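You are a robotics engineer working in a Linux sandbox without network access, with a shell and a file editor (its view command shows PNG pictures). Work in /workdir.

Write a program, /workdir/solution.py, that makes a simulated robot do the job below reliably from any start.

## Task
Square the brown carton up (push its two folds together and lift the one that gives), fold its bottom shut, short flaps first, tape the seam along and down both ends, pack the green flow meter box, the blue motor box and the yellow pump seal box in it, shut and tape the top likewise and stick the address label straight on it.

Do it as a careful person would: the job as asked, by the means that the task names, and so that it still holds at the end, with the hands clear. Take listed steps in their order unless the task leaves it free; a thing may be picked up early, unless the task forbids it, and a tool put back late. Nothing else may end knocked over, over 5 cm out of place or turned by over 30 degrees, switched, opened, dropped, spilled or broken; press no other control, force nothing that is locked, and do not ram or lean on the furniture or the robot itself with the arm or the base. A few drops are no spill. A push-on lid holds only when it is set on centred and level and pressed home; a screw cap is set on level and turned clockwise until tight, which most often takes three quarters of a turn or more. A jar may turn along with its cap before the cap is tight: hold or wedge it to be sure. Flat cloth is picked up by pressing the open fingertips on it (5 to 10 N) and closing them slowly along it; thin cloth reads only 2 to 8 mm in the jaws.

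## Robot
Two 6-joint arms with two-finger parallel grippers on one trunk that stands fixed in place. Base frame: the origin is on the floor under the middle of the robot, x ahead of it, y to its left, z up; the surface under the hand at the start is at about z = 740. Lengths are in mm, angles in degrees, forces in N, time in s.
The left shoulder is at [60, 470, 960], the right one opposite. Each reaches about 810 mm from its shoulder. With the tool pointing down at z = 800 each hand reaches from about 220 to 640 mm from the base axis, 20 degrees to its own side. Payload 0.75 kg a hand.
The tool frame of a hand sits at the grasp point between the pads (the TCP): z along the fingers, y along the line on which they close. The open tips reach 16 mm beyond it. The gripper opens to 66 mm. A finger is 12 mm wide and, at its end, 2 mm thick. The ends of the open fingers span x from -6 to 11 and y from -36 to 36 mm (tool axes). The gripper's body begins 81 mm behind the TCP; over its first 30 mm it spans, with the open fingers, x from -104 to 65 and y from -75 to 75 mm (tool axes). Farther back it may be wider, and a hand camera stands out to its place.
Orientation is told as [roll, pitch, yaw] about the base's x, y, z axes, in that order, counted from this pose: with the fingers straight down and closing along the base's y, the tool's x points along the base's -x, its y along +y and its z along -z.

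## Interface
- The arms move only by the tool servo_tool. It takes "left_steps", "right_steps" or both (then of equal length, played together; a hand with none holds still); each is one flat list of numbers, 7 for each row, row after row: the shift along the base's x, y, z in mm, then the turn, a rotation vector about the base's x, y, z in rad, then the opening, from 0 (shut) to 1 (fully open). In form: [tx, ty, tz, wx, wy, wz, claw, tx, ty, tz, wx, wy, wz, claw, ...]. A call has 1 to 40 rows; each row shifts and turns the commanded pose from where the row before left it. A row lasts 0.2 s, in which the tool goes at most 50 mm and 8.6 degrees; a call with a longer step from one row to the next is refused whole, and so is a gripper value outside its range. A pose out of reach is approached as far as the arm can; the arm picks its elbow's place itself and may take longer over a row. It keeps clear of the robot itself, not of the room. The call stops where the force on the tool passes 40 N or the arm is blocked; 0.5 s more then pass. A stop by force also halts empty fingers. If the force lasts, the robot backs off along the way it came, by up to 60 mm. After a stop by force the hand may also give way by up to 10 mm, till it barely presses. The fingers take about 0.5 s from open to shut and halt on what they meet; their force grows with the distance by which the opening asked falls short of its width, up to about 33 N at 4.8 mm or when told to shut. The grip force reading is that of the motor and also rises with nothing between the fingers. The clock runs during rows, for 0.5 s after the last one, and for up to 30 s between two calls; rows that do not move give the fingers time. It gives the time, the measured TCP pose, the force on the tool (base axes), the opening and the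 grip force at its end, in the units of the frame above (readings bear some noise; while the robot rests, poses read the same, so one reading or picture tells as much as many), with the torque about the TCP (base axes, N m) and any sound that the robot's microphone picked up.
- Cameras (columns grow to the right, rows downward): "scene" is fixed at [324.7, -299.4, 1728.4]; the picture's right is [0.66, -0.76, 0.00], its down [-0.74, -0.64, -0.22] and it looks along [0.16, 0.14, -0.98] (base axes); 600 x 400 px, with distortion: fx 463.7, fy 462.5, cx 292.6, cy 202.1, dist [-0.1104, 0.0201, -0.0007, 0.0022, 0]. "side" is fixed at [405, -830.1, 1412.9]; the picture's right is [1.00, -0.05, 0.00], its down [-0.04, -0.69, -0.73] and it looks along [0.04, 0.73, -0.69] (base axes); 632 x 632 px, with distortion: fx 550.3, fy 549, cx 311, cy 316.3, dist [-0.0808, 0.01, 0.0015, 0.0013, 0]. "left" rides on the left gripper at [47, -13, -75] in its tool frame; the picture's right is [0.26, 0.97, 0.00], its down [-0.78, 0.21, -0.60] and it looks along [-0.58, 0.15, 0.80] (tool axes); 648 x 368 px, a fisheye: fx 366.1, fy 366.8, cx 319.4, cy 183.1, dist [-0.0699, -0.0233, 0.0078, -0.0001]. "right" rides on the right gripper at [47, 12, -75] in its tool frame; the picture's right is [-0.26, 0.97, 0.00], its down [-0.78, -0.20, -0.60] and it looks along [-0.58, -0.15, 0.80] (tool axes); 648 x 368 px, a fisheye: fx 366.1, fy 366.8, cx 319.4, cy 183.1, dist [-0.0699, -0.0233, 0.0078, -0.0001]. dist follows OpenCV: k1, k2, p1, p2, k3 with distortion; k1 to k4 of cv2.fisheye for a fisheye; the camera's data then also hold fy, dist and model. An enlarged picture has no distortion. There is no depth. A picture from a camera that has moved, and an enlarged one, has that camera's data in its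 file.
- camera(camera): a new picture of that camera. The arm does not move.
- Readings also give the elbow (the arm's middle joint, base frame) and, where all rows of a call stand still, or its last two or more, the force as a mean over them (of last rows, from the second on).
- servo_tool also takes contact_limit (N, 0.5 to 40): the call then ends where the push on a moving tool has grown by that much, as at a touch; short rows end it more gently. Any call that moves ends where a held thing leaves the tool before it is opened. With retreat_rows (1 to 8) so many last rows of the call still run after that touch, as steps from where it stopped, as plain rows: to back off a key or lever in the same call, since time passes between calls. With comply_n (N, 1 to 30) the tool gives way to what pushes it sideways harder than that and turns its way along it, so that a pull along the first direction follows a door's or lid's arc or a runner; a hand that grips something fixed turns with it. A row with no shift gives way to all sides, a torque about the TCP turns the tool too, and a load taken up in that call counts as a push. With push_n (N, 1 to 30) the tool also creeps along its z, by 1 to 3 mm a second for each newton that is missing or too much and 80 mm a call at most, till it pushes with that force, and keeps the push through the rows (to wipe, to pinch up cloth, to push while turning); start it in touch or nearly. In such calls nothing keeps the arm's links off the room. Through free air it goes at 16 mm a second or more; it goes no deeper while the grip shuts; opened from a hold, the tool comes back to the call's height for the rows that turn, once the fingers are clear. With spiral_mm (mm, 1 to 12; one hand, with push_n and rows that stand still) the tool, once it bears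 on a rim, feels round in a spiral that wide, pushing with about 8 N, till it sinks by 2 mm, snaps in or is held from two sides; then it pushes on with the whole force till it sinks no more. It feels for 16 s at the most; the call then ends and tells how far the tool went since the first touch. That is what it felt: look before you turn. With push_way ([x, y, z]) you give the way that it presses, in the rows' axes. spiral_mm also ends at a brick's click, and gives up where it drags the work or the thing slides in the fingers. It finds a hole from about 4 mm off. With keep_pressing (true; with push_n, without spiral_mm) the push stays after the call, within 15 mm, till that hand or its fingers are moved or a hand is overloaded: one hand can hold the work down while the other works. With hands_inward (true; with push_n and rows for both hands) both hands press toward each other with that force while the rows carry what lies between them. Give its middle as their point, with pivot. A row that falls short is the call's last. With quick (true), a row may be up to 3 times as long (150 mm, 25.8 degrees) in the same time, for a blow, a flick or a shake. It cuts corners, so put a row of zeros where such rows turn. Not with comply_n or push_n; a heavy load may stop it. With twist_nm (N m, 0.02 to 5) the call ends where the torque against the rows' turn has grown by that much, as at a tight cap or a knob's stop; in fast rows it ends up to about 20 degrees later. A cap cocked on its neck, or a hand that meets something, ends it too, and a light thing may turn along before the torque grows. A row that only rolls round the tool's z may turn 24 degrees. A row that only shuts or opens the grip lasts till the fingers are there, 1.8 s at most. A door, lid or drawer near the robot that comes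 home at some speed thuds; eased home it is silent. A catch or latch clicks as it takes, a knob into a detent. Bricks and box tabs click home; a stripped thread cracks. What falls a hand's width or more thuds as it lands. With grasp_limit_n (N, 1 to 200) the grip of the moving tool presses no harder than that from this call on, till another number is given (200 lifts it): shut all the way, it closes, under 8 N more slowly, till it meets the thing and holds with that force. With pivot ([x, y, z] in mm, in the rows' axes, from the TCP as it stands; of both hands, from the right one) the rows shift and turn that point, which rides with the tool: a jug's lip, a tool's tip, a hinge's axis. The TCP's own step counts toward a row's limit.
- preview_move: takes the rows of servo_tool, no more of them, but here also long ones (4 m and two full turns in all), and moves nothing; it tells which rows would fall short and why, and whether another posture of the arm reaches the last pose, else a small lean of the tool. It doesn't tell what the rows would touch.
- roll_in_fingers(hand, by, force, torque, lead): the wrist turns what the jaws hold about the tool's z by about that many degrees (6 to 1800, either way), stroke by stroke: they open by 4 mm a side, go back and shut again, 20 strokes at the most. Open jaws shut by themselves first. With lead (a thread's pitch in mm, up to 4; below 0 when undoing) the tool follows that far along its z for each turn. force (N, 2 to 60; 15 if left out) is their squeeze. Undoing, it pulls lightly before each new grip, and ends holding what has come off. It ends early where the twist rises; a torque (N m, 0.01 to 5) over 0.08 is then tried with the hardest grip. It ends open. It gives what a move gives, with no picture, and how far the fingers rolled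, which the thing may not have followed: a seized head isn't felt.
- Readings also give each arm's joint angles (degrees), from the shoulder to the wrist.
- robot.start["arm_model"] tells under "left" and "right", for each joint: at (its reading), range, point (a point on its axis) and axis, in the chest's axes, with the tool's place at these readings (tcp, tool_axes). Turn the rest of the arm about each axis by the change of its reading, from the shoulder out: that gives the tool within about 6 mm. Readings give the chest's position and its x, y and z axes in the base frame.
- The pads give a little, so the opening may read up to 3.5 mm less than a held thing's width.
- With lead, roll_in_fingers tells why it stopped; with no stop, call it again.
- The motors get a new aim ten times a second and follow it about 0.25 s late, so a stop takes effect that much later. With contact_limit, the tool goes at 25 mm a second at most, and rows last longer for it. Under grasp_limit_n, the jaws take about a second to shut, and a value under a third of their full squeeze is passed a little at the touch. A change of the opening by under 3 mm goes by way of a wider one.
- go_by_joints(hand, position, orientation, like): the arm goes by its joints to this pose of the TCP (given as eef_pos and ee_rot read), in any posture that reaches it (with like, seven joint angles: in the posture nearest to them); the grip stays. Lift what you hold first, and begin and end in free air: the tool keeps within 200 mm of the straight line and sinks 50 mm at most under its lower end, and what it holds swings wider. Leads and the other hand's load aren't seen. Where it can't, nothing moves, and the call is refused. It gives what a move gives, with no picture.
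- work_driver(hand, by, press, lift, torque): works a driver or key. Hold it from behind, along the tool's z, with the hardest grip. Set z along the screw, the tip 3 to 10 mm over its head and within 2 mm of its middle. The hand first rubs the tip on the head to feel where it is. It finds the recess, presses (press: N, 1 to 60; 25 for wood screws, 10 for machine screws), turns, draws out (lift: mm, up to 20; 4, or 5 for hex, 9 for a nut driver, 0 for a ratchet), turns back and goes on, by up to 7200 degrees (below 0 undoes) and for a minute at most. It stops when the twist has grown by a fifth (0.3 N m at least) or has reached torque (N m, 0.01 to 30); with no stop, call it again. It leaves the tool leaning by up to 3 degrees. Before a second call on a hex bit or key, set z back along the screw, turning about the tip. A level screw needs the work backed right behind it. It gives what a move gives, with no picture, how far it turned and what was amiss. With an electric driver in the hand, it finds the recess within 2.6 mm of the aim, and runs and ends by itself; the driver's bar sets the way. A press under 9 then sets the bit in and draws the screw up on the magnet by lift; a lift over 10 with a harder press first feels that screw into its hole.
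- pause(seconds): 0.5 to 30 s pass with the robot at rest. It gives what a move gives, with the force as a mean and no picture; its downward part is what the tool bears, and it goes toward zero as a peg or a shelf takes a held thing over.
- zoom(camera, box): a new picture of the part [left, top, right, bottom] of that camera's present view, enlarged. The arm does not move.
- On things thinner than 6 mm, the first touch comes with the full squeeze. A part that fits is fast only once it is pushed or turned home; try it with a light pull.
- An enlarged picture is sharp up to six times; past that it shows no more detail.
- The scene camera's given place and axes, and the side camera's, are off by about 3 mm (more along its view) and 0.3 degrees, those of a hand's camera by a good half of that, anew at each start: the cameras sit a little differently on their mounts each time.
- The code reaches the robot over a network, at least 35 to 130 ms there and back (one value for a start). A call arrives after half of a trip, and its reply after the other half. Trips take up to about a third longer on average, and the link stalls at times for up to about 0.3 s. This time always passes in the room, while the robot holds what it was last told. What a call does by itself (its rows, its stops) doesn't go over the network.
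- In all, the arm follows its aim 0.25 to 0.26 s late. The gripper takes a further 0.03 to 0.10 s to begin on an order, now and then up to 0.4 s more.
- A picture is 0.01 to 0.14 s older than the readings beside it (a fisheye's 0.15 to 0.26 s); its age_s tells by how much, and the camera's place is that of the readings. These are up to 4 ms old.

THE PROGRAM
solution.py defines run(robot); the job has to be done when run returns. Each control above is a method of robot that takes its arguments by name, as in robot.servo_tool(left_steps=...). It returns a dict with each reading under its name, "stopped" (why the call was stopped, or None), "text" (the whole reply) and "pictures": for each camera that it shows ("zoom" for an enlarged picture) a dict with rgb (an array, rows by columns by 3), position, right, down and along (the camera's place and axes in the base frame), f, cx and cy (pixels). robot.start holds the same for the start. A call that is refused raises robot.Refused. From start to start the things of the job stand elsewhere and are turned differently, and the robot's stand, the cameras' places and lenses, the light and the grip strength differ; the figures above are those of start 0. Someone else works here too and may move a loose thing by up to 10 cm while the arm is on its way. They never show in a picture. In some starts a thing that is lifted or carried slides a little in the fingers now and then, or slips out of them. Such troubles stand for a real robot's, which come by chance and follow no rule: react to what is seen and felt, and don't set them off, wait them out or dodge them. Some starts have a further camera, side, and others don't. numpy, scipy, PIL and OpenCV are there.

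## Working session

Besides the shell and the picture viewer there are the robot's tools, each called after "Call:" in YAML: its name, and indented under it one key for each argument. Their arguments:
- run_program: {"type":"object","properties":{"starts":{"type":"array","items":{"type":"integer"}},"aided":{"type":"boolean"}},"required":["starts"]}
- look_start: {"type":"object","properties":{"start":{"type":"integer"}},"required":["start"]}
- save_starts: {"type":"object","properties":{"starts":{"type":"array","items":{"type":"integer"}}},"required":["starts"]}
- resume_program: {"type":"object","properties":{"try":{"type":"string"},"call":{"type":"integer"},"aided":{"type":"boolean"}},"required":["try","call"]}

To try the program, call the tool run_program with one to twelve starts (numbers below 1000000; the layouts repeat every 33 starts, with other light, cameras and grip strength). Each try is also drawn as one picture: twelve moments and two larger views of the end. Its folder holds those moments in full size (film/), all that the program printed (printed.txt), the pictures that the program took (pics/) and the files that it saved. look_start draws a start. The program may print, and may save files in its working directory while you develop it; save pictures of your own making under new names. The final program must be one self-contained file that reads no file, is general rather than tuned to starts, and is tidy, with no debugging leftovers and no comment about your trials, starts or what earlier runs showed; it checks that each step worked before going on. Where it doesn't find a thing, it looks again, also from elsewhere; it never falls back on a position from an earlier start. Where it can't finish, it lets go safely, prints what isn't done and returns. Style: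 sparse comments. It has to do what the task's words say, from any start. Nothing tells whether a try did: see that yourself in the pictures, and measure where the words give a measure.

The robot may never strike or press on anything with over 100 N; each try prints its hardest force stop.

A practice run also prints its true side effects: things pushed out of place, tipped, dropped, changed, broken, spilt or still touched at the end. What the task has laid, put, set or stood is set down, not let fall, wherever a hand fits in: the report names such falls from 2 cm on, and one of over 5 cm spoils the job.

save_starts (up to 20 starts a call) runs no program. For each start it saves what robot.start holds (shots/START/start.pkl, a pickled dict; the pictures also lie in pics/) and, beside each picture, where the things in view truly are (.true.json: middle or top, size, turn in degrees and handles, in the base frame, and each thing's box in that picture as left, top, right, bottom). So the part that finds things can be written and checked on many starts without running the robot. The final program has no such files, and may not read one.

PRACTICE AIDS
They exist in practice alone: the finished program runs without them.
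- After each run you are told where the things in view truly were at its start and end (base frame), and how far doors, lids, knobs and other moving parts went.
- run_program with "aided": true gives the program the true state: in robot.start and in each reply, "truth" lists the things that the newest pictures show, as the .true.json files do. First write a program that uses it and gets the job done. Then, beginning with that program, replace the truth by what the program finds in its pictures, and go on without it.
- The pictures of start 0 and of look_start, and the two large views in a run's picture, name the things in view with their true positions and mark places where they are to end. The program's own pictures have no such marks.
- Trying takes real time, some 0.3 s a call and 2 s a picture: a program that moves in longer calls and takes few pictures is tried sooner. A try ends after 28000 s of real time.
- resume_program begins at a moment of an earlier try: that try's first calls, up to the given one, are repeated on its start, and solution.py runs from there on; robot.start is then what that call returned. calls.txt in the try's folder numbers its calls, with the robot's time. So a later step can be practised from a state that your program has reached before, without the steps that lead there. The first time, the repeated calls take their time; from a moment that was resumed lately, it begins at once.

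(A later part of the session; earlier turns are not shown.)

```bash
cd /workdir; echo square > stop.txt; grep -n "put_gun\|TROUBLE\|STOP\|see_gun\|heard: thud" runs/083_start104/log.txt | tail -32 | cut -c1-230; sed -n '1,244p' src/i_tape.py
```

```text
156:  see_gun True 11 c 401 -123 871 y148 t90 bb=51 fb=51 lb=88 rb=88 G 153 19 27 13 -4 est 155 13 18 13 -3
160:  see_gun True 3 c 399 -124 871 y148 t90 G 152 6 29 11 -0 est 150 4 28 11 -1
183:#262 403s put_gun:1866 R 359 -639 824 e -3 1 2 r1 w22 f3 | c 399 -124 871 y148 t90 
184:#263 404s put_gun:1867 R 359 -639 789 e 1 -0 3 r0 w22 f6 | C 442 -54 871 y148 
185:#264 405s put_gun:1867 R 359 -639 789 e 1 -0 -0 r0 w22 f4 | C 442 -54 871 y148 
186:#265 406s put_gun:1868 R 359 -639 778 e 2 -1 2 r1 w22 f7 | C 442 -54 871 y148 
187:#266 408s put_gun:1869 R 359 -639 764 e 2 -2 3 r1 w22 f3 F 0 0 -2 | C 442 -54 871 y148 STOP stopped in row 4 (right hand): the force on the tool changed by as much as was asked; the commanded pose now lies on the row's line, a
189:#268 410s put_gun:1872 R 359 -639 854 e -0 2 7 r1 w66 f6 | c 399 -124 871 y148 t90 
369:  see_gun True 13 c 402 -125 792 y-32 t90 bt=50 ft=50 lt=88 rt=88 G 154 10 26 12 -3 est 156 8 17 13 -1
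373:  see_gun True 6 c 400 -125 792 y-32 t90 G 156 5 30 11 -3 est 152 7 28 11 -2
396:#529 815s put_gun:1866 R 366 -639 824 e -0 -0 1 r1 w0 f4 | c 400 -125 792 y-32 t90 G 534 -526 -72 93 88 est 407 -359 -39 83 85  heard: thud
397:#530 816s put_gun:1867 R 366 -639 789 e -1 1 33 r1 w0 f6 | c 400 -125 792 y-32 t90 G 533 -527 -71 94 86 est 406 -358 -43 83 85 STOP stopped in row 1 (right hand): the held thing left the tool; the commanded pose is now the mea
398:TROUBLE Slipped('a thing slipped out of the fingers') tape:1962 return_gun:1976 put_gun:1867 fly:400
406:TROUBLE Trouble('cannot find the tape gun') tape:1962 return_gun:1978 find_gun:1781 search:882
411:TROUBLE Trouble('cannot find the tape gun') tape:1962 return_gun:1978 find_gun:1781 search:882
416:TROUBLE Trouble('cannot find the tape gun') tape:1962 return_gun:1978 find_gun:1781 search:882
421:TROUBLE Trouble('cannot find the tape gun') tape:1962 return_gun:1978 find_gun:1781 search:882

# ---------------------------------------------------------------- the tape

DOWN = 54.0                                             # how far the tape runs down the ends
GUN_GRASP = Pose((-40, -17, -5), down(0, 47, 180))      # the handle's tail bears against the hand
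GUN_HOLD = Pose(GUN_GRASP.p, turn(Y, -4) @ GUN_GRASP.R)
GUN_PARTS = {"roll": Block(Pose(ROLL), (106, 106, 58)), "handle": Block(Pose(HANDLE), (128, 28, 30)),
             "nose": Block(Pose((118, -34, 0)), (72, 60, 58))}


class Taper(Folder):
    def lay_gun(self, pose):
        self.gun = pose
        self.things.update({name: Block(pose @ part.pose, part.size) for name, part in GUN_PARTS.items()})

    def hold_gun(self, grasp):
        self.held[self.right] = "gun", Block(grasp.inverse(), NONE)
        points = np.vstack([part.points() for part in GUN_PARTS.values()])
        self.right.take_up(grasp.local(points), 3.5, grasp.local(ROLLER))

    def gun_grasp(self, gun):
        """At the handle, twisted a little where the hand lacks room; the jaws then turn the gun."""
        blocks = self.obstacles(*GUN_PARTS)[2:] + [PLATFORM]
        for twist in (0, 4, -4, 8, -8, 12, -12, 16, -16):
            pose = gun @ Pose(GUN_GRASP.p, turn(Z, twist) @ GUN_GRASP.R)
            way = [self.right.ik(pose + Z * up) for up in (0, 45, 90)]
            reached = all(q is not None and self.right.slack(q) > 4 and q[3] * way[0][3] > 0 for q in way)
            if reached and clearance(pose.world(self.right.cloud(JAW)), blocks) > 2:
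                return pose
        return None

    def handy_place(self, home):
        """Where near its home the gun can be taken."""
        shifts = sorted(itertools.product(range(-45, 46, 15), range(-45, 46, 15), [0]), key=norm)
        for shift, yaw in itertools.product(shifts, (np.clip(home.yaw, -10, 15), 5)):
            place = level(*home.p + shift, yaw)
            if all(self.gun_grasp(place + off) for off in (NONE, X * 8, -X * 8, Y * 8, -Y * 8)):
                return place
        raise Trouble("the right hand does not reach the tape gun")

    def find_gun(self):
        self.lay_gun(self.search(lambda views: find_gun(self.masked(views)), self.gun.p, "the tape gun"))

    def slide_gun(self, place):
        """Takes the lying gun by its handle from above and slides it to the place."""
        arm, blocks = self.right, self.obstacles(*GUN_PARTS)
        poses = [self.gun.toward(place, t) for t in np.linspace(0, 1, 7)]
        ways = [list(itertools.takewhile(lambda p: min(self.fits(arm, p + Z * up, blocks) for up in (0, 60)) > 3,
                                         [pose @ Pose((x, HANDLE[1], 2), down(head, tilt, roll)) for pose in poses]))
                for x in (-60, -100) for head, tilt in ((0, 5), (0, 25), (180, 15)) for roll in (0, 180)]
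        way = max(ways, key=len)
        if len(way) < 2:
            raise Trouble("the right hand does not reach the tape gun")
        self.send(arm, Aim(way[0] + Z * 60, JAW))
        self.fly(arm, Aim(way[0] + Z * 40), within=3)
        self.go(arm, Aim(way[0]), speed=70)
        if self.grip(arm, 0) > 15:
            self.go(arm, [Aim(pose + Z * 2) for pose in way], speed=80)
        self.grip(arm, JAW)
        self.fly(arm, Aim(arm.goal + Z * 60))
        self.lay_gun(poses[len(way) - 1])

    def take_gun(self):
        arm = self.right
        for _ in range(5):
            self.rest(arm)
            self.find_gun()
            was, pose = self.gun, self.gun_grasp(self.gun)
            if pose is None:
                self.gun_home = self.gun_home or was
                self.slide_gun(self.handy_place(self.gun_home))
                continue
            self.send(arm, Aim(pose + Z * 90, JAW))
            views = self.masked(self.look(arm))
            self.gun = find_gun(views[-1:], was) or find_gun(views, was) or was + Z * 100
            pose = self.gun_grasp(self.gun)
            if pose is None or norm(self.gun.p - was.p) > 25:
                continue
            self.gun_home = self.gun_home or self.gun
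            self.send(arm, Aim(pose + Z * 50), *GUN_PARTS)
            self.fly(arm, Aim(pose + Z * 40), within=2.5)
            self.go(arm, Aim(pose), speed=70)
            if 17 < self.grip(arm, 0) < 27:
                self.hold_gun(GUN_HOLD)
                self.gun_taken = pose
                for name in GUN_PARTS:
                    del self.things[name]
                self.fly(arm, [Aim(pose + Z * 8), Aim(pose + Z * 16), Aim(pose + Z * 90)], speed=80)
                return
            self.grip(arm, JAW)
            self.fly(arm, Aim(pose + Z * 90))
        raise Trouble("the right hand does not get hold of the tape gun")

    def see_gun(self):
        """Finds from the left hand's picture how the gun sits in the right. False if it does not show there."""
        grasp = self.held[self.right][1].pose.inverse()

        def pose(x):
            return self.right.pose @ grasp.inverse() @ Pose(grasp.p) @ nudge(x) @ Pose(-grasp.p)

        found = fit([self.view("left")], lambda x: gun_model(pose(x)), np.zeros(6), (7, 1, 3, 1.2, 6, 0.6),
                    (40, 28, 18, 12, 7, 4, 4))
        if found.share > 0.35 and found.length > 120:
            self.hold_gun(pose(found.x).inverse() @ self.right.pose)
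            return True
        return False

    def feel_gun(self):
        """With the roller on the carton, the hand's height tells how the gun sits in it."""
        gun = self.right.pose @ self.held[self.right][1].pose
        high = gun(*ROLLER)[2] - self.carton(0, 0, TOP + WHEEL)[2]
        self.hold_gun((gun - Z * np.clip(high, -12, 12)).inverse() @ self.right.pose)

    def regrip_gun(self):
        """Stands the gun on its roller beyond the far end, and runs the fingers down its handle."""
        arm, place = self.right, (END + WHEEL + 35, TABLE + WHEEL - TOP - self.carton.p[2], 12)
        self.hold_gun(GUN_HOLD)
        self.go(arm, self.roller(*place, 0, 2), speed=25, contact_limit=14)
        self.grip(arm, 28)
        self.go(arm, self.roller(*place, 0, 3), speed=50)
        if not 17 < self.grip(arm, 0) < 27:
            raise Slipped("the tape gun slipped out of the fingers")
        self.fly(arm, self.roller(place[0], 20, 11))

    def put_gun(self):
        arm, pose = self.right, self.gun_taken
        self.send(arm, Aim(pose + Z * 60), speed=170)
        self.fly(arm, Aim(pose + Z * 25), within=3)
        self.go(arm, Aim(pose + Z * 14), speed=40)
        self.go(arm, Aim(pose, None, -Z * 2), speed=20, contact_limit=14)
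        self.release(arm, JAW)
        self.lay_gun(self.gun)
        self.fly(arm, Aim(pose + Z * 90), speed=100)

    def roller(self, u, w, lean, push=0, press=0, aside=0):
        """The roller's axis over the seam, w above the top, the handle leaning toward the near end."""
        box = self.carton
        R = box.R @ turn(Y, -lean) @ np.column_stack([-Z, X, -Y])
        gun = Pose(box(u, aside, TOP + w) - R @ ROLLER, R)
        return Aim(gun @ self.held[self.right][1].pose.inverse(), None, box.u * push - Z * press)

    def roll(self, way, push, press=0, aside=0):
        """Presses the roller on at the first (u, w, lean) and rolls on."""
        self.go(self.right, [self.roller(*place, push, press, aside) for place in way], speed=25)

    def unrolled(self):
        """How often the tape has been heard to unroll since this was last asked, counted anew after each snap."""
        heard, self.heard = self.heard, ""
        return [piece.count("rip") for piece in heard.split("snap")]

    def start_strip(self):
        """Rolls the tape up the far end, while the left hand holds the long flaps down."""
        left, right, roller, far, box = self.left, self.right, self.roller, END + WHEEL, self.carton
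        self.send(right, roller(far + 35, 30, 13), speed=170)
        self.approach(left=over_seam(box, 75, JAW, aside=15))
        self.see_gun()
        self.glide(over_seam(box, 55, JAW), roller(far + 30, 20, 11), within=3)
        self.go(left, [over_seam(box, 40), over_seam(box, 15, JAW, 6), over_seam(box, 0, 50, 11)], speed=60)
        for tries in range(4):
            self.see_gun()
            self.fly(right, [roller(far + 28, -DOWN, 10), roller(far + 16, -DOWN, 10)], within=2.5)
            self.unrolled()
            self.roll([(far, -DOWN, 10), (far, -3, 10)], -min(4.7 + 0.6 * (tries + len(self.strips)), 6), aside=-2)
            if self.unrolled()[-1]:
                return
            self.fly(right, [Aim(right.goal + box.u * 20), roller(far + 30, 20, 11)], within=3)
            if not self.see_gun():
                self.regrip_gun()
        raise Trouble("the tape does not stick")

    def lay_strip(self):
        """One strip from the far end over the seam to the near end. False if it did not stick all along."""
        left, right, roller, far, box = self.left, self.right, self.roller, END + WHEEL, self.carton
        self.start_strip()
        self.go(right, [roller(far, 10, 11, -3), roller(far - 4, 22, 12, -1), roller(END - 8, 22, 13, -0.5)], speed=30)
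        self.roll([(END - 12, WHEEL, 14)], -1, 6.5, aside=2)
        self.feel_gun()
        self.roll([(END - 12, WHEEL, 14), (45, WHEEL, 15)], -1, 7, aside=2)
        self.fly(left, [over_seam(box, 25), over_seam(box, 40, aside=110), beside_seam(box, 30, aside=40),
                        beside_seam(box, 15)])
        self.go(left, beside_seam(box, force=12), speed=60)
        self.roll([(35, WHEEL, 17), (-92, WHEEL, 40)], -1.5, 7, aside=3)
        self.go(right, [roller(-END - 4, WHEEL, 42, -2, 3), roller(-far - 8, 6, 46, -2, 1), roller(-far - 14, -8, 51, -1, 1),
                        roller(-far - 8, -19, 54, 0, 1)], speed=35)
        stuck = min(self.unrolled()) >= 7
        self.roll([(-far, -21, 55), (-far, 2 - DOWN, 55)], 4.6, 1, aside=4)
        stuck &= self.unrolled()[0] > 0 and right.pose.p[2] - right.goal.p[2] < 15
        for out in range(25, 170, 20):
            self.go(right, roller(-far - out, min(-46 + out * 0.6, 20), 45), speed=50)
            if self.heard.rfind("snap") > self.heard.rfind("rip"):
                break
        self.glide([beside_seam(box, 25), beside_seam(box, 60, aside=100)], [roller(-far - 70, 40, 40), roller(-far - 30, 90, 30)])
        self.stand(box, (90, 90, 90, 90))
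        return stuck

    def taped(self, box, glare=True):
        """Whether both sides of the seam are redder than the card, or glare, from end to end."""
        strip, card = (box.world(grid(np.arange(-100, 101, 4), (-v, v), TOP)) for v in (7, 55))
        shown = np.zeros(strip.shape[:2])
        for view in self.look():
            red, light = (view.of(image, strip) - np.nanmedian(view.of(image, card))
                          for image in (view.redness, np.log(view.light)))
            shown = np.fmax(shown, red / 0.2 + np.maximum(light, 0) / 0.3 * glare)
        return (shown < 0.45).sum(0).max() <= 4

    def turn_over(self):
        for _ in range(4):
            self.rest()
            self.see_carton()
            x, y, yaw = *self.carton.p[:2], self.carton.yaw
            bottom_up = level(x, y, TABLE + LONG_HINGE + FLAP, yaw)
            if not self.taped(bottom_up, glare=not self.upright):
                self.stand(level(x, y, TABLE + TOP, yaw), (0, 0, 0, 0))
                return
            self.stand(bottom_up, (90, 90, 90, 90))
            self.settle()
            self.roll_over()
        raise Trouble("the carton does not turn over")

    def tape(self):
        for _ in range(5):
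            if self.gun_home:
                self.return_gun()
            self.settle()
            if self.strips and (any(self.strips) or len(self.strips) > 2) and self.taped(self.carton):
                self.strips = []
                return
            if len(self.strips) < 4:
                self.take_gun()
                self.strips.append(self.lay_strip())
        raise Trouble("the tape does not hold the flaps")

    def return_gun(self):
        for _ in range(4):
            if self.right in self.held:
                self.rest(self.left)
                self.put_gun()
            self.rest()
            self.find_gun()
            if norm(self.gun.p - self.gun_home.p) < 22 and abs(wrap(self.gun.yaw - self.gun_home.yaw)) < 12:
                self.gun_home = None
                return
            self.slide_gun(self.gun_home)
        raise Trouble("the tape gun does not get back to its place")
```

Call:
run_program:
  starts: [127,123,0,4,9,22,27,31,2,23,118,10]
  aided: true

```text
start 127: the program ran to its end; ended at 195 s after 136 calls; force stops 0; side effects: none; picture: runs/084_start127/film.png
truly, at the start (base frame, mm): brown carton middle [424.0, -253.0, 742.0], turned -86.0 degrees; green flow meter box middle [329.0, 229.0, 759.0], turned -111.0 degrees; brown carton inside top [380.0, -256.0, 823.0], turned -86.0 degrees; blue motor box middle [481.0, 251.0, 760.0], turned 46.0 degrees; yellow pump seal box middle [381.0, -26.0, 754.0], turned 68.0 degrees; address label middle [590.0, 71.0, 815.0], turned -70.0 degrees; brown carton left bottom flap middle [335.0, -234.0, 748.0], turned to 0.0 degrees (shut 90.0, open 0.0); brown carton left wall middle [422.0, -228.0, 748.0], turned to 2.0 degrees (shut 90.0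, open 0.0); brown carton front bottom flap middle [333.0, -259.0, 742.0], turned to 0.0 degrees (shut 90.0, open 0.0); brown carton left top flap middle [510.0, -222.0, 748.0], turned to 0.0 degrees (shut 90.0, open 0.0); brown carton front top flap middle [515.0, -247.0, 742.0], turned to 0.0 degrees (shut 90.0, open 0.0); brown carton back bottom flap middle [344.0, -419.0, 751.0], turned to 0.0 degrees (shut 90.0, open 0.0); brown carton back wall middle [435.0, -413.0, 751.0], turned to 178.0 degrees (shut 90.0, open 0.0); brown carton back top flap middle [527.0, -406.0, 751.0], turned to 0.0 degrees (shut 90.0, open 0.0)
truly, at the end (base frame, mm): brown carton middle [414.0, -154.0, 742.0], turned -89.0 degrees; green flow meter box middle [329.0, 229.0, 759.0], turned -111.0 degrees; brown carton inside top [370.0, -155.0, 823.0], turned -89.0 degrees; blue motor box middle [481.0, 251.0, 760.0], turned 46.0 degrees; yellow pump seal box middle [470.0, 129.0, 754.0], turned -125.0 degrees; address label middle [590.0, 71.0, 815.0], turned -70.0 degrees; red tape gun middle [515.0, -601.0, 769.0], turned 3.0 degrees; brown carton right bottom flap middle [329.0, -259.0, 823.0], turned to 0.0 degrees (shut 90.0, open 0.0); brown carton right wall middle [416.0, -257.0, 824.0], turned to 92.6 degrees (shut 90.0, open 0.0); brown carton right top flap middle [504.0, -255.0, 823.0], turned to 0.0 degrees (shut 90.0, open 0.0); torn diaphragm middle [420.0, 910.0, 748.0], turned -90.0 degrees
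truly, parts that move: brown carton left bottom flap turns from 90 (shut) to 0 (open) degrees: 0 at the start, 0 to 0 on the way, 0 at the end; brown carton left wall turns from 90 (shut) to 0 (open) degrees: 2 at the start, 2 to 135 on the way, 92.6 at the end; brown carton front bottom flap turns from 90 (shut) to 0 (open) degrees: 0 at the start, 0 to 1.3 on the way, 1.2 at the end; brown carton left top flap turns from 90 (shut) to 0 (open) degrees: 0 at the start, 0 to 0 on the way, 0 at the end; brown carton front top flap turns from 90 (shut) to 0 (open) degrees: 0 at the start, 0 to 0.1 on the way, 0.1 at the end; brown carton back bottom flap turns from 90 (shut) to 0 (open) degrees: 0 at the start, 0 to 0 on the way, 0 at the end; brown carton back wall turns from 90 (shut) to 0 (open) degrees: 178 at the start, 45 to 178 on the way, 87.4 at the end; brown carton back top flap turns from 90 (shut) to 0 (open) degrees: 0 at the start, 0 to 0 on the way, 0 at the end

start 123: the program ran to its end; ended at 183 s after 126 calls; force stops 0; side effects: none; picture: runs/084_start123/film.png
truly, at the start (base frame, mm): brown carton middle [380.0, -180.0, 742.0], turned -90.0 degrees; green flow meter box middle [257.0, 166.0, 759.0], turned -153.0 degrees; brown carton inside top [335.0, -180.0, 823.0], turned -90.0 degrees; blue motor box middle [294.0, 71.0, 760.0], turned -159.0 degrees; yellow pump seal box middle [395.0, -20.0, 754.0], turned -178.0 degrees; address label middle [468.0, 110.0, 815.0], turned -90.0 degrees; brown carton back top flap middle [471.0, -340.0, 751.0], turned to 0.0 degrees (shut 90.0, open 0.0); brown carton back wall middle [380.0, -340.0, 751.0], turned to 178.0 degrees (shut 90.0, open 0.0); label feeder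 middle [501.0, 110.0, 777.0], turned -90.0 degrees; brown carton back bottom flap middle [289.0, -340.0, 751.0], turned to 0.0 degrees (shut 90.0, open 0.0); brown carton front top flap middle [471.0, -180.0, 742.0], turned to 0.0 degrees (shut 90.0, open 0.0); brown carton left top flap middle [467.0, -155.0, 748.0], turned to 0.0 degrees (shut 90.0, open 0.0); brown carton left wall middle [380.0, -155.0, 748.0], turned to 2.0 degrees (shut 90.0, open 0.0); brown carton front bottom flap middle [289.0, -180.0, 742.0], turned to 0.0 degrees (shut 90.0, open 0.0); brown carton left bottom flap middle [293.0, -155.0, 748.0], turned to 0.0 degrees (shut 90.0, open 0.0); red tape gun middle [399.0, -616.0, 769.0], turned 10.0 degrees
truly, at the end (base frame, mm): brown carton middle [429.0, -205.0, 742.0], turned -88.0 degrees; green flow meter box middle [257.0, 166.0, 759.0], turned -153.0 degrees; blue motor box middle [294.0, 71.0, 760.0], turned -159.0 degrees; yellow pump seal box middle [429.0, 260.0, 754.0], turned 63.0 degrees; address label middle [468.0, 110.0, 815.0], turned -90.0 degrees; red tape gun middle [399.0, -616.0, 769.0], turned 10.0 degrees; brown carton right bottom flap middle [345.0, -310.0, 823.0], turned to 0.0 degrees (shut 90.0, open 0.0); brown carton right wall middle [432.0, -307.0, 824.0], turned to 92.7 degrees (shut 90.0, open 0.0); brown carton right top flap middle [520.0, -305.0, 823.0], turned to -0.0 degrees (shut 90.0, open 0.0); brown carton back bottom flap middle [337.0, -200.0, 905.0], turned to 0.0 degrees (shut 90.0, open 0.0); brown carton back wall middle [429.0, -197.0, 905.0], turned to 87.3 degrees (shut 90.0, open 0.0)
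truly, parts that move: brown carton back top flap turns from 90 (shut) to 0 (open) degrees: 0 at the start, 0 to 0 on the way, 0 at the end; brown carton back wall turns from 90 (shut) to 0 (open) degrees: 178 at the start, 45 to 178 on the way, 87.3 at the end; brown carton back bottom flap turns from 90 (shut) to 0 (open) degrees: 0 at the start, 0 to 0 on the way, 0 at the end; brown carton front top flap turns from 90 (shut) to 0 (open) degrees: 0 at the start, 0 to 0.1 on the way, 0.1 at the end; brown carton left top flap turns from 90 (shut) to 0 (open) degrees: 0 at the start, 0 to 0 on the way, 0 at the end; brown carton left wall turns from 90 (shut) to 0 (open) degrees: 2 at the start, 2 to 135 on the way, 92.7 at the end; brown carton front bottom flap turns from 90 (shut) to 0 (open) degrees: 0 at the start, 0 to 0.9 on the way, 0.9 at the end; brown carton left bottom flap turns from 90 (shut) to 0 (open) degrees: 0 at the start, 0 to 0.2 on the way, 0.2 at the end

start 0: the program ran to its end; ended at 241 s after 173 calls; force stops 0; side effects: none; picture: runs/084_start0/film.png
truly, at the start (base frame, mm): brown carton middle [444.0, -203.0, 742.0], turned -72.0 degrees; green flow meter box middle [384.0, -13.0, 759.0], turned 19.0 degrees; brown carton inside top [402.0, -216.0, 823.0], turned -72.0 degrees; blue motor box middle [574.0, -26.0, 760.0], turned -4.0 degrees; yellow pump seal box middle [324.0, 103.0, 754.0], turned 104.0 degrees; address label middle [533.0, 118.0, 815.0], turned -97.0 degrees; label feeder middle [566.0, 113.0, 777.0], turned -97.0 degrees; brown carton left bottom flap middle [353.0, -205.0, 748.0], turned to 0.0 degrees (shut 90.0, open 0.0); brown carton front bottom flap middle [357.0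, -230.0, 742.0], turned to 0.0 degrees (shut 90.0, open 0.0); brown carton left wall middle [437.0, -179.0, 748.0], turned to 2.0 degrees (shut 90.0, open 0.0); brown carton left top flap middle [520.0, -152.0, 748.0], turned to 0.0 degrees (shut 90.0, open 0.0); brown carton back bottom flap middle [406.0, -383.0, 751.0], turned to 0.0 degrees (shut 90.0, open 0.0); brown carton front top flap middle [531.0, -175.0, 742.0], turned to 0.0 degrees (shut 90.0, open 0.0); brown carton back wall middle [493.0, -355.0, 751.0], turned to 178.0 degrees (shut 90.0, open 0.0); brown carton right bottom flap middle [417.0, -405.0, 745.0], turned to -0.0 degrees (shut 90.0, open 0.0); brown carton right wall middle [500.0, -379.0, 745.0], turned to 2.0 degrees (shut 90.0, open 0.0)
truly, at the end (base frame, mm): green flow meter box middle [429.0, 168.0, 759.0], turned 60.0 degrees; blue motor box middle [314.0, 98.0, 760.0], turned -25.0 degrees; yellow pump seal box middle [322.0, 278.0, 754.0], turned 70.0 degrees; address label middle [533.0, 118.0, 815.0], turned -97.0 degrees; red tape gun middle [476.0, -626.0, 769.0], turned 37.0 degrees; brown carton right bottom flap middle [338.0, -289.0, 823.0], turned to 0.0 degrees (shut 90.0, open 0.0); brown carton right wall middle [425.0, -284.0, 824.0], turned to 92.7 degrees (shut 90.0, open 0.0); torn diaphragm middle [370.0, 860.0, 748.0], turned -90.0 degrees; brown carton right top flap middle [512.0, -280.0, 823.0], turned to 0.0 degrees (shut 90.0, open 0.0); brown carton back bottom flap middle [328.0, -179.0, 905.0], turned to 0.0 degrees (shut 90.0, open 0.0)
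truly, parts that move: brown carton left bottom flap turns from 90 (shut) to 0 (open) degrees: 0 at the start, 0 to 0 on the way, 0 at the end; brown carton front bottom flap turns from 90 (shut) to 0 (open) degrees: 0 at the start, 0 to 1.5 on the way, 1.2 at the end; brown carton left wall turns from 90 (shut) to 0 (open) degrees: 2 at the start, 2 to 135 on the way, 92.7 at the end; brown carton left top flap turns from 90 (shut) to 0 (open) degrees: 0 at the start, 0 to 0.2 on the way, 0.2 at the end; brown carton back bottom flap turns from 90 (shut) to 0 (open) degrees: 0 at the start, 0 to 0 on the way, 0 at the end; brown carton front top flap turns from 90 (shut) to 0 (open) degrees: 0 at the start, 0 to 0.2 on the way, 0.2 at the end; brown carton back wall turns from 90 (shut) to 0 (open) degrees: 178 at the start, 45 to 178 on the way, 87.3 at the end; brown carton right bottom flap turns from 90 (shut) to 0 (open) degrees: -0 at the start, -0 to -0 on the way, 0 at the end

start 4: the program ran to its end; ended at 275 s after 190 calls; force stops 0; side effects: none; picture: runs/084_start4/film.png
truly, at the start (base frame, mm): brown carton middle [456.0, -287.0, 742.0], turned -15.0 degrees; green flow meter box middle [508.0, 71.0, 759.0], turned 48.0 degrees; brown carton inside top [444.0, -330.0, 823.0], turned -15.0 degrees; blue motor box middle [325.0, -64.0, 760.0], turned -100.0 degrees; yellow pump seal box middle [478.0, -76.0, 754.0], turned 104.0 degrees; address label middle [617.0, -58.0, 815.0], turned -86.0 degrees; brown carton left bottom flap middle [409.0, -365.0, 748.0], turned to 0.0 degrees (shut 90.0, open 0.0); brown carton left wall middle [431.0, -281.0, 748.0], turned to 2.0 degrees (shut 90.0, open 0.0); brown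 carton front bottom flap middle [433.0, -375.0, 742.0], turned to 0.0 degrees (shut 90.0, open 0.0); brown carton left top flap middle [454.0, -196.0, 748.0], turned to 0.0 degrees (shut 90.0, open 0.0); brown carton front top flap middle [479.0, -199.0, 742.0], turned to 0.0 degrees (shut 90.0, open 0.0); brown carton back bottom flap middle [587.0, -416.0, 751.0], turned to 0.0 degrees (shut 90.0, open 0.0); brown carton back wall middle [610.0, -328.0, 751.0], turned to 178.0 degrees (shut 90.0, open 0.0); torn diaphragm middle [420.0, 810.0, 748.0], turned -90.0 degrees; brown carton right bottom flap middle [613.0, -418.0, 745.0], turned to -0.0 degrees (shut 90.0, open 0.0); brown carton back top flap middle [633.0, -239.0, 751.0], turned to 0.0 degrees (shut 90.0, open 0.0)
truly, at the end (base frame, mm): brown carton middle [419.0, -184.0, 742.0], turned -87.0 degrees; green flow meter box middle [311.0, 167.0, 759.0], turned 69.0 degrees; brown carton inside top [375.0, -186.0, 823.0], turned -87.0 degrees; blue motor box middle [489.0, 208.0, 760.0], turned -33.0 degrees; yellow pump seal box middle [437.0, 130.0, 754.0], turned -122.0 degrees; address label middle [617.0, -58.0, 815.0], turned -86.0 degrees; red tape gun middle [492.0, -636.0, 769.0], turned 8.0 degrees; brown carton right bottom flap middle [338.0, -292.0, 823.0], turned to 0.0 degrees (shut 90.0, open 0.0); torn diaphragm middle [420.0, 810.0, 748.0], turned -90.0 degrees; brown carton right wall middle [426.0, -286.0, 824.0], turned to 92.7 degrees (shut 90.0, open 0.0); brown carton right top flap middle [513.0, -281.0, 823.0], turned to 0.0 degrees (shut 90.0, open 0.0); brown carton back bottom flap middle [328.0, -182.0, 905.0], turned to 0.0 degrees (shut 90.0, open 0.0)
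truly, parts that move: brown carton left bottom flap turns from 90 (shut) to 0 (open) degrees: 0 at the start, 0 to 0 on the way, 0 at the end; brown carton left wall turns from 90 (shut) to 0 (open) degrees: 2 at the start, 2 to 135 on the way, 92.7 at the end; brown carton front bottom flap turns from 90 (shut) to 0 (open) degrees: 0 at the start, 0 to 1.6 on the way, 1.3 at the end; brown carton left top flap turns from 90 (shut) to 0 (open) degrees: 0 at the start, 0 to 0.3 on the way, 0.2 at the end; brown carton front top flap turns from 90 (shut) to 0 (open) degrees: 0 at the start, 0 to 0.1 on the way, 0 at the end; brown carton back bottom flap turns from 90 (shut) to 0 (open) degrees: 0 at the start, 0 to 0 on the way, 0 at the end; brown carton back wall turns from 90 (shut) to 0 (open) degrees: 178 at the start, 45 to 178 on the way, 87.3 at the end; brown carton right bottom flap turns from 90 (shut) to 0 (open) degrees: -0 at the start, -0 to -0 on the way, 0 at the end

start 9: the program ran to its end; ended at 224 s after 154 calls; force stops 0; side effects: none; picture: runs/084_start9/film.png
truly, at the start (base frame, mm): brown carton middle [480.0, -195.0, 742.0], turned -57.0 degrees; green flow meter box middle [349.0, 56.0, 759.0], turned -45.0 degrees; brown carton inside top [443.0, -219.0, 823.0], turned -57.0 degrees; blue motor box middle [308.0, -64.0, 760.0], turned 152.0 degrees; yellow pump seal box middle [331.0, 191.0, 754.0], turned 12.0 degrees; address label middle [537.0, 99.0, 815.0], turned -66.0 degrees; brown carton left bottom flap middle [393.0, -222.0, 748.0], turned to 0.0 degrees (shut 90.0, open 0.0); brown carton front bottom flap middle [404.0, -245.0, 742.0], turned to 0.0 degrees (shut 90.0, open 0.0);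 brown carton left wall middle [466.0, -174.0, 748.0], turned to 2.0 degrees (shut 90.0, open 0.0); brown carton left top flap middle [540.0, -126.0, 748.0], turned to 0.0 degrees (shut 90.0, open 0.0); brown carton back bottom flap middle [491.0, -379.0, 751.0], turned to 0.0 degrees (shut 90.0, open 0.0); brown carton front top flap middle [557.0, -145.0, 742.0], turned to 0.0 degrees (shut 90.0, open 0.0); brown carton back wall middle [567.0, -329.0, 751.0], turned to 178.0 degrees (shut 90.0, open 0.0); brown carton right bottom flap middle [508.0, -398.0, 745.0], turned to -0.0 degrees (shut 90.0, open 0.0); label feeder middle [567.0, 113.0, 777.0], turned -66.0 degrees; brown carton back top flap middle [644.0, -279.0, 751.0], turned to 0.0 degrees (shut 90.0, open 0.0)
truly, at the end (base frame, mm): brown carton middle [428.0, -191.0, 742.0], turned -87.0 degrees; green flow meter box middle [415.0, 133.0, 759.0], turned 59.0 degrees; brown carton inside top [384.0, -193.0, 823.0], turned -87.0 degrees; blue motor box middle [470.0, 224.0, 760.0], turned 149.0 degrees; yellow pump seal box middle [331.0, 191.0, 754.0], turned 12.0 degrees; address label middle [537.0, 99.0, 815.0], turned -66.0 degrees; red tape gun middle [490.0, -634.0, 769.0], turned -13.0 degrees; brown carton right bottom flap middle [346.0, -298.0, 823.0], turned to 0.0 degrees (shut 90.0, open 0.0); brown carton right wall middle [433.0, -294.0, 824.0], turned to 92.7 degrees (shut 90.0, open 0.0); torn diaphragm middle [370.0, 860.0, 748.0], turned -90.0 degrees; brown carton back bottom flap middle [337.0, -188.0, 905.0], turned to 0.0 degrees (shut 90.0, open 0.0); brown carton right top flap middle [521.0, -289.0, 823.0], turned to 0.0 degrees (shut 90.0, open 0.0)
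truly, parts that move: brown carton left bottom flap turns from 90 (shut) to 0 (open) degrees: 0 at the start, 0 to 0 on the way, 0 at the end; brown carton front bottom flap turns from 90 (shut) to 0 (open) degrees: 0 at the start, 0 to 0.9 on the way, 0.9 at the end; brown carton left wall turns from 90 (shut) to 0 (open) degrees: 2 at the start, 2 to 135 on the way, 92.7 at the end; brown carton left top flap turns from 90 (shut) to 0 (open) degrees: 0 at the start, 0 to 0 on the way, 0 at the end; brown carton back bottom flap turns from 90 (shut) to 0 (open) degrees: 0 at the start, 0 to 0 on the way, 0 at the end; brown carton front top flap turns from 90 (shut) to 0 (open) degrees: 0 at the start, 0 to 0.1 on the way, 0.1 at the end; brown carton back wall turns from 90 (shut) to 0 (open) degrees: 178 at the start, 45 to 178 on the way, 87.3 at the end; brown carton right bottom flap turns from 90 (shut) to 0 (open) degrees: -0 at the start, -0 to -0 on the way, 0 at the end

start 22: the program ran to its end; ended at 239 s after 161 calls; force stops 0; side effects: none; picture: runs/084_start22/film.png
truly, at the start (base frame, mm): brown carton middle [418.0, -206.0, 742.0], turned -100.0 degrees; green flow meter box middle [411.0, 22.0, 759.0], turned 73.0 degrees; brown carton inside top [374.0, -199.0, 823.0], turned -100.0 degrees; blue motor box middle [305.0, -1.0, 760.0], turned -160.0 degrees; yellow pump seal box middle [542.0, -51.0, 754.0], turned 175.0 degrees; address label middle [543.0, 89.0, 815.0], turned -76.0 degrees; brown carton back top flap middle [481.0, -379.0, 751.0], turned to 0.0 degrees (shut 90.0, open 0.0); brown carton back wall middle [391.0, -364.0, 751.0], turned to 178.0 degrees (shut 90.0, open 0.0); brown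 carton front top flap middle [508.0, -222.0, 742.0], turned to 0.0 degrees (shut 90.0, open 0.0); brown carton left top flap middle [508.0, -196.0, 748.0], turned to 0.0 degrees (shut 90.0, open 0.0); brown carton left wall middle [422.0, -182.0, 748.0], turned to 2.0 degrees (shut 90.0, open 0.0); brown carton back bottom flap middle [301.0, -349.0, 751.0], turned to 0.0 degrees (shut 90.0, open 0.0); brown carton front bottom flap middle [328.0, -191.0, 742.0], turned to 0.0 degrees (shut 90.0, open 0.0); brown carton left bottom flap middle [336.0, -167.0, 748.0], turned to 0.0 degrees (shut 90.0, open 0.0); carton leaflet middle [783.0, -400.0, 873.0], turned -104.0 degrees; label feeder middle [575.0, 97.0, 777.0], turned -76.0 degrees
truly, at the end (base frame, mm): brown carton middle [411.0, -205.0, 742.0], turned -88.0 degrees; green flow meter box middle [334.0, 146.0, 759.0], turned 46.0 degrees; blue motor box middle [457.0, 181.0, 760.0], turned -32.0 degrees; yellow pump seal box middle [406.0, 108.0, 754.0], turned -122.0 degrees; address label middle [543.0, 89.0, 815.0], turned -76.0 degrees; red tape gun middle [455.0, -660.0, 769.0], turned 7.0 degrees; brown carton right bottom flap middle [328.0, -311.0, 823.0], turned to 0.1 degrees (shut 90.0, open 0.0); brown carton right wall middle [415.0, -308.0, 824.0], turned to 92.8 degrees (shut 90.0, open 0.0); torn diaphragm middle [370.0, 810.0, 748.0], turned -90.0 degrees; brown carton right top flap middle [503.0, -304.0, 823.0], turned to 0.0 degrees (shut 90.0, open 0.0); brown carton back bottom flap middle [320.0, -201.0, 905.0], turned to 0.0 degrees (shut 90.0, open 0.0); brown carton back wall middle [411.0, -197.0, 905.0], turned to 87.2 degrees (shut 90.0, open 0.0)
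truly, parts that move: brown carton back top flap turns from 90 (shut) to 0 (open) degrees: 0 at the start, 0 to 0 on the way, 0 at the end; brown carton back wall turns from 90 (shut) to 0 (open) degrees: 178 at the start, 45 to 178 on the way, 87.2 at the end; brown carton front top flap turns from 90 (shut) to 0 (open) degrees: 0 at the start, 0 to 0.1 on the way, 0.1 at the end; brown carton left top flap turns from 90 (shut) to 0 (open) degrees: 0 at the start, 0 to 0 on the way, 0 at the end; brown carton left wall turns from 90 (shut) to 0 (open) degrees: 2 at the start, 2 to 135 on the way, 92.8 at the end; brown carton back bottom flap turns from 90 (shut) to 0 (open) degrees: 0 at the start, 0 to 0 on the way, 0 at the end; brown carton front bottom flap turns from 90 (shut) to 0 (open) degrees: 0 at the start, 0 to 1.1 on the way, 1.1 at the end; brown carton left bottom flap turns from 90 (shut) to 0 (open) degrees: 0 at the start, 0 to 0 on the way, 0 at the end

start 27: the program ran to its end; ended at 148 s after 106 calls; force stops 0; side effects: none; picture: runs/084_start27/film.png
truly, at the start (base frame, mm): brown carton middle [480.0, -80.0, 742.0], turned -90.0 degrees; green flow meter box middle [431.0, 215.0, 759.0], turned 76.0 degrees; brown carton inside top [435.0, -80.0, 823.0], turned -90.0 degrees; blue motor box middle [554.0, 81.0, 760.0], turned 123.0 degrees; yellow pump seal box middle [335.0, 253.0, 754.0], turned -42.0 degrees; address label middle [568.0, 210.0, 815.0], turned -90.0 degrees; brown carton left bottom flap middle [393.0, -55.0, 748.0], turned to 0.0 degrees (shut 90.0, open 0.0); brown carton front bottom flap middle [389.0, -80.0, 742.0], turned to 0.0 degrees (shut 90.0, open 0.0); brown carton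 back bottom flap middle [389.0, -240.0, 751.0], turned to 0.0 degrees (shut 90.0, open 0.0); label feeder middle [601.0, 210.0, 777.0], turned -90.0 degrees; brown carton right bottom flap middle [393.0, -265.0, 745.0], turned to -0.0 degrees (shut 90.0, open 0.0); brown carton left wall middle [480.0, -55.0, 748.0], turned to 2.0 degrees (shut 90.0, open 0.0); brown carton back wall middle [480.0, -240.0, 751.0], turned to 178.0 degrees (shut 90.0, open 0.0); brown carton right wall middle [480.0, -265.0, 745.0], turned to 2.0 degrees (shut 90.0, open 0.0); brown carton left top flap middle [567.0, -55.0, 748.0], turned to 0.0 degrees (shut 90.0, open 0.0); brown carton front top flap middle [571.0, -80.0, 742.0], turned to 0.0 degrees (shut 90.0, open 0.0)
truly, at the end (base frame, mm): brown carton middle [434.0, -145.0, 742.0], turned -88.0 degrees; green flow meter box middle [431.0, 215.0, 759.0], turned 76.0 degrees; brown carton inside top [389.0, -147.0, 823.0], turned -88.0 degrees; blue motor box middle [554.0, 81.0, 760.0], turned 123.0 degrees; yellow pump seal box middle [335.0, 253.0, 754.0], turned -42.0 degrees; address label middle [568.0, 210.0, 815.0], turned -90.0 degrees; red tape gun middle [499.0, -516.0, 769.0], turned 10.0 degrees; brown carton right bottom flap middle [350.0, -251.0, 823.0], turned to 0.0 degrees (shut 90.0, open 0.0); brown carton right wall middle [438.0, -248.0, 824.0], turned to 92.7 degrees (shut 90.0, open 0.0)
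truly, parts that move: brown carton left bottom flap turns from 90 (shut) to 0 (open) degrees: 0 at the start, 0 to 0 on the way, 0 at the end; brown carton front bottom flap turns from 90 (shut) to 0 (open) degrees: 0 at the start, 0 to 1.6 on the way, 1.2 at the end; brown carton back bottom flap turns from 90 (shut) to 0 (open) degrees: 0 at the start, 0 to 0 on the way, 0 at the end; brown carton right bottom flap turns from 90 (shut) to 0 (open) degrees: -0 at the start, -0 to -0 on the way, 0 at the end; brown carton left wall turns from 90 (shut) to 0 (open) degrees: 2 at the start, 2 to 135 on the way, 92.7 at the end; brown carton back wall turns from 90 (shut) to 0 (open) degrees: 178 at the start, 45 to 178 on the way, 87.3 at the end; brown carton right wall turns from 90 (shut) to 0 (open) degrees: 2 at the start, 2 to 135 on the way, 92.7 at the end; brown carton left top flap turns from 90 (shut) to 0 (open) degrees: 0 at the start, 0 to 0 on the way, 0 at the end

start 31: the program ran to its end; ended at 187 s after 138 calls; force stops 0; side effects: none; picture: runs/084_start31/film.png
truly, at the start (base frame, mm): brown carton middle [445.0, -141.0, 742.0], turned -84.0 degrees; green flow meter box middle [311.0, 266.0, 759.0], turned -154.0 degrees; brown carton inside top [401.0, -146.0, 823.0], turned -84.0 degrees; blue motor box middle [448.0, 182.0, 760.0], turned 10.0 degrees; yellow pump seal box middle [467.0, 49.0, 754.0], turned -78.0 degrees; address label middle [572.0, 167.0, 815.0], turned -63.0 degrees; brown carton left bottom flap middle [355.0, -126.0, 748.0], turned to 0.0 degrees (shut 90.0, open 0.0); brown carton front bottom flap middle [354.0, -151.0, 742.0], turned to 0.0 degrees (shut 90.0, open 0.0);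 brown carton left wall middle [442.0, -116.0, 748.0], turned to 2.0 degrees (shut 90.0, open 0.0); brown carton back bottom flap middle [372.0, -310.0, 751.0], turned to 0.0 degrees (shut 90.0, open 0.0); brown carton back wall middle [463.0, -300.0, 751.0], turned to 178.0 degrees (shut 90.0, open 0.0); brown carton right bottom flap middle [378.0, -335.0, 745.0], turned to -0.0 degrees (shut 90.0, open 0.0); brown carton right wall middle [465.0, -325.0, 745.0], turned to 2.0 degrees (shut 90.0, open 0.0); brown carton left top flap middle [529.0, -107.0, 748.0], turned to 0.0 degrees (shut 90.0, open 0.0); brown carton front top flap middle [536.0, -131.0, 742.0], turned to 0.0 degrees (shut 90.0, open 0.0); brown carton back top flap middle [553.0, -290.0, 751.0], turned to 0.0 degrees (shut 90.0, open 0.0)
truly, at the end (base frame, mm): brown carton middle [427.0, -138.0, 742.0], turned -87.0 degrees; green flow meter box middle [311.0, 266.0, 759.0], turned -154.0 degrees; blue motor box middle [448.0, 182.0, 760.0], turned 10.0 degrees; yellow pump seal box middle [494.0, 80.0, 754.0], turned 52.0 degrees; address label middle [572.0, 167.0, 815.0], turned -63.0 degrees; red tape gun middle [469.0, -536.0, 769.0], turned 26.0 degrees; brown carton right bottom flap middle [344.0, -244.0, 823.0], turned to 0.0 degrees (shut 90.0, open 0.0); brown carton right wall middle [431.0, -240.0, 824.0], turned to 92.7 degrees (shut 90.0, open 0.0); torn diaphragm middle [370.0, 910.0, 748.0], turned -90.0 degrees
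truly, parts that move: brown carton left bottom flap turns from 90 (shut) to 0 (open) degrees: 0 at the start, 0 to 0 on the way, 0 at the end; brown carton front bottom flap turns from 90 (shut) to 0 (open) degrees: 0 at the start, 0 to 1 on the way, 1 at the end; brown carton left wall turns from 90 (shut) to 0 (open) degrees: 2 at the start, 2 to 135 on the way, 92.7 at the end; brown carton back bottom flap turns from 90 (shut) to 0 (open) degrees: 0 at the start, 0 to 0 on the way, 0 at the end; brown carton back wall turns from 90 (shut) to 0 (open) degrees: 178 at the start, 45 to 178 on the way, 87.3 at the end; brown carton right bottom flap turns from 90 (shut) to 0 (open) degrees: -0 at the start, -0 to -0 on the way, 0 at the end; brown carton right wall turns from 90 (shut) to 0 (open) degrees: 2 at the start, 2 to 135 on the way, 92.7 at the end; brown carton left top flap turns from 90 (shut) to 0 (open) degrees: 0 at the start, 0 to 0 on the way, 0 at the end

start 2: the program ran to its end; ended at 230 s after 158 calls; force stops 0; side effects: none; picture: runs/084_start2/film.png
truly, at the start (base frame, mm): brown carton middle [437.0, -243.0, 742.0], turned -11.0 degrees; green flow meter box middle [439.0, 201.0, 759.0], turned -140.0 degrees; brown carton inside top [429.0, -287.0, 823.0], turned -11.0 degrees; blue motor box middle [463.0, -39.0, 760.0], turned 143.0 degrees; yellow pump seal box middle [316.0, -53.0, 754.0], turned -109.0 degrees; address label middle [568.0, 113.0, 815.0], turned -72.0 degrees; brown carton left wall middle [413.0, -239.0, 748.0], turned to 2.0 degrees (shut 90.0, open 0.0); brown carton left bottom flap middle [396.0, -324.0, 748.0], turned to 0.0 degrees (shut 90.0, open 0.0); brown carton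 front bottom flap middle [420.0, -333.0, 742.0], turned to 0.0 degrees (shut 90.0, open 0.0); brown carton left top flap middle [430.0, -153.0, 748.0], turned to 0.0 degrees (shut 90.0, open 0.0); brown carton front top flap middle [455.0, -154.0, 742.0], turned to 0.0 degrees (shut 90.0, open 0.0); label feeder middle [599.0, 123.0, 777.0], turned -72.0 degrees; brown carton back wall middle [594.0, -274.0, 751.0], turned to 178.0 degrees (shut 90.0, open 0.0); brown carton back bottom flap middle [576.0, -364.0, 751.0], turned to 0.0 degrees (shut 90.0, open 0.0); brown carton back top flap middle [612.0, -185.0, 751.0], turned to 0.0 degrees (shut 90.0, open 0.0)
truly, at the end (base frame, mm): brown carton middle [422.0, -169.0, 742.0], turned -98.0 degrees; green flow meter box middle [439.0, 201.0, 759.0], turned -140.0 degrees; blue motor box middle [546.0, 236.0, 760.0], turned 145.0 degrees; yellow pump seal box middle [310.0, 274.0, 754.0], turned -110.0 degrees; address label middle [568.0, 113.0, 815.0], turned -72.0 degrees; red tape gun middle [436.0, -568.0, 769.0], turned 20.0 degrees; brown carton right bottom flap middle [320.0, -257.0, 823.0], turned to 0.0 degrees (shut 90.0, open 0.0); brown carton right wall middle [407.0, -270.0, 824.0], turned to 92.7 degrees (shut 90.0, open 0.0); brown carton right top flap middle [493.0, -283.0, 823.0], turned to 0.0 degrees (shut 90.0, open 0.0)
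truly, parts that move: brown carton left wall turns from 90 (shut) to 0 (open) degrees: 2 at the start, 2 to 135 on the way, 92.7 at the end; brown carton left bottom flap turns from 90 (shut) to 0 (open) degrees: 0 at the start, 0 to 0 on the way, 0 at the end; brown carton front bottom flap turns from 90 (shut) to 0 (open) degrees: 0 at the start, 0 to 0.7 on the way, 0.7 at the end; brown carton left top flap turns from 90 (shut) to 0 (open) degrees: 0 at the start, 0 to 0.4 on the way, 0.2 at the end; brown carton front top flap turns from 90 (shut) to 0 (open) degrees: 0 at the start, -0.1 to 0.2 on the way, 0.2 at the end; brown carton back wall turns from 90 (shut) to 0 (open) degrees: 178 at the start, 45 to 178 on the way, 87.3 at the end; brown carton back bottom flap turns from 90 (shut) to 0 (open) degrees: 0 at the start, 0 to 0 on the way, 0 at the end; brown carton back top flap turns from 90 (shut) to 0 (open) degrees: 0 at the start, 0 to 0 on the way, 0 at the end

start 23: the program ran to its end; ended at 175 s after 125 calls; force stops 0; side effects: none; picture: runs/084_start23/film.png
truly, at the start (base frame, mm): brown carton middle [393.0, -111.0, 742.0], turned -83.0 degrees; green flow meter box middle [318.0, 151.0, 759.0], turned -5.0 degrees; brown carton inside top [349.0, -116.0, 823.0], turned -83.0 degrees; blue motor box middle [423.0, 85.0, 760.0], turned -162.0 degrees; yellow pump seal box middle [320.0, 236.0, 754.0], turned 99.0 degrees; address label middle [525.0, 134.0, 815.0], turned -110.0 degrees; brown carton left bottom flap middle [303.0, -96.0, 748.0], turned to 0.0 degrees (shut 90.0, open 0.0); brown carton left wall middle [390.0, -86.0, 748.0], turned to 2.0 degrees (shut 90.0, open 0.0); brown carton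 front bottom flap middle [303.0, -121.0, 742.0], turned to 0.0 degrees (shut 90.0, open 0.0); brown carton left top flap middle [477.0, -75.0, 748.0], turned to 0.0 degrees (shut 90.0, open 0.0); brown carton front top flap middle [484.0, -100.0, 742.0], turned to 0.0 degrees (shut 90.0, open 0.0); brown carton back bottom flap middle [322.0, -280.0, 751.0], turned to 0.0 degrees (shut 90.0, open 0.0); brown carton back wall middle [413.0, -269.0, 751.0], turned to 178.0 degrees (shut 90.0, open 0.0); brown carton back top flap middle [503.0, -258.0, 751.0], turned to 0.0 degrees (shut 90.0, open 0.0); label feeder middle [556.0, 123.0, 777.0], turned -110.0 degrees
truly, at the end (base frame, mm): brown carton middle [427.0, -167.0, 742.0], turned -89.0 degrees; green flow meter box middle [318.0, 151.0, 759.0], turned -5.0 degrees; blue motor box middle [429.0, 243.0, 760.0], turned -116.0 degrees; yellow pump seal box middle [320.0, 236.0, 754.0], turned 99.0 degrees; address label middle [525.0, 134.0, 815.0], turned -110.0 degrees; red tape gun middle [474.0, -530.0, 769.0], turned 11.0 degrees; brown carton right bottom flap middle [342.0, -271.0, 823.0], turned to 0.0 degrees (shut 90.0, open 0.0); brown carton right wall middle [429.0, -270.0, 824.0], turned to 92.7 degrees (shut 90.0, open 0.0); brown carton right top flap middle [516.0, -268.0, 823.0], turned to -0.0 degrees (shut 90.0, open 0.0); torn diaphragm middle [370.0, 910.0, 748.0], turned -90.0 degrees
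truly, parts that move: brown carton left bottom flap turns from 90 (shut) to 0 (open) degrees: 0 at the start, 0 to 0 on the way, 0 at the end; brown carton left wall turns from 90 (shut) to 0 (open) degrees: 2 at the start, 2 to 135 on the way, 92.7 at the end; brown carton front bottom flap turns from 90 (shut) to 0 (open) degrees: 0 at the start, 0 to 1.4 on the way, 1.2 at the end; brown carton left top flap turns from 90 (shut) to 0 (open) degrees: 0 at the start, 0 to 0 on the way, 0 at the end; brown carton front top flap turns from 90 (shut) to 0 (open) degrees: 0 at the start, 0 to 0.1 on the way, 0.1 at the end; brown carton back bottom flap turns from 90 (shut) to 0 (open) degrees: 0 at the start, 0 to 0 on the way, 0 at the end; brown carton back wall turns from 90 (shut) to 0 (open) degrees: 178 at the start, 45 to 178 on the way, 87.3 at the end; brown carton back top flap turns from 90 (shut) to 0 (open) degrees: 0 at the start, 0 to 0 on the way, 0 at the end

start 118: the program ran to its end; ended at 520 s after 403 calls; force stops 0; side effects: none; picture: runs/084_start118/film.png
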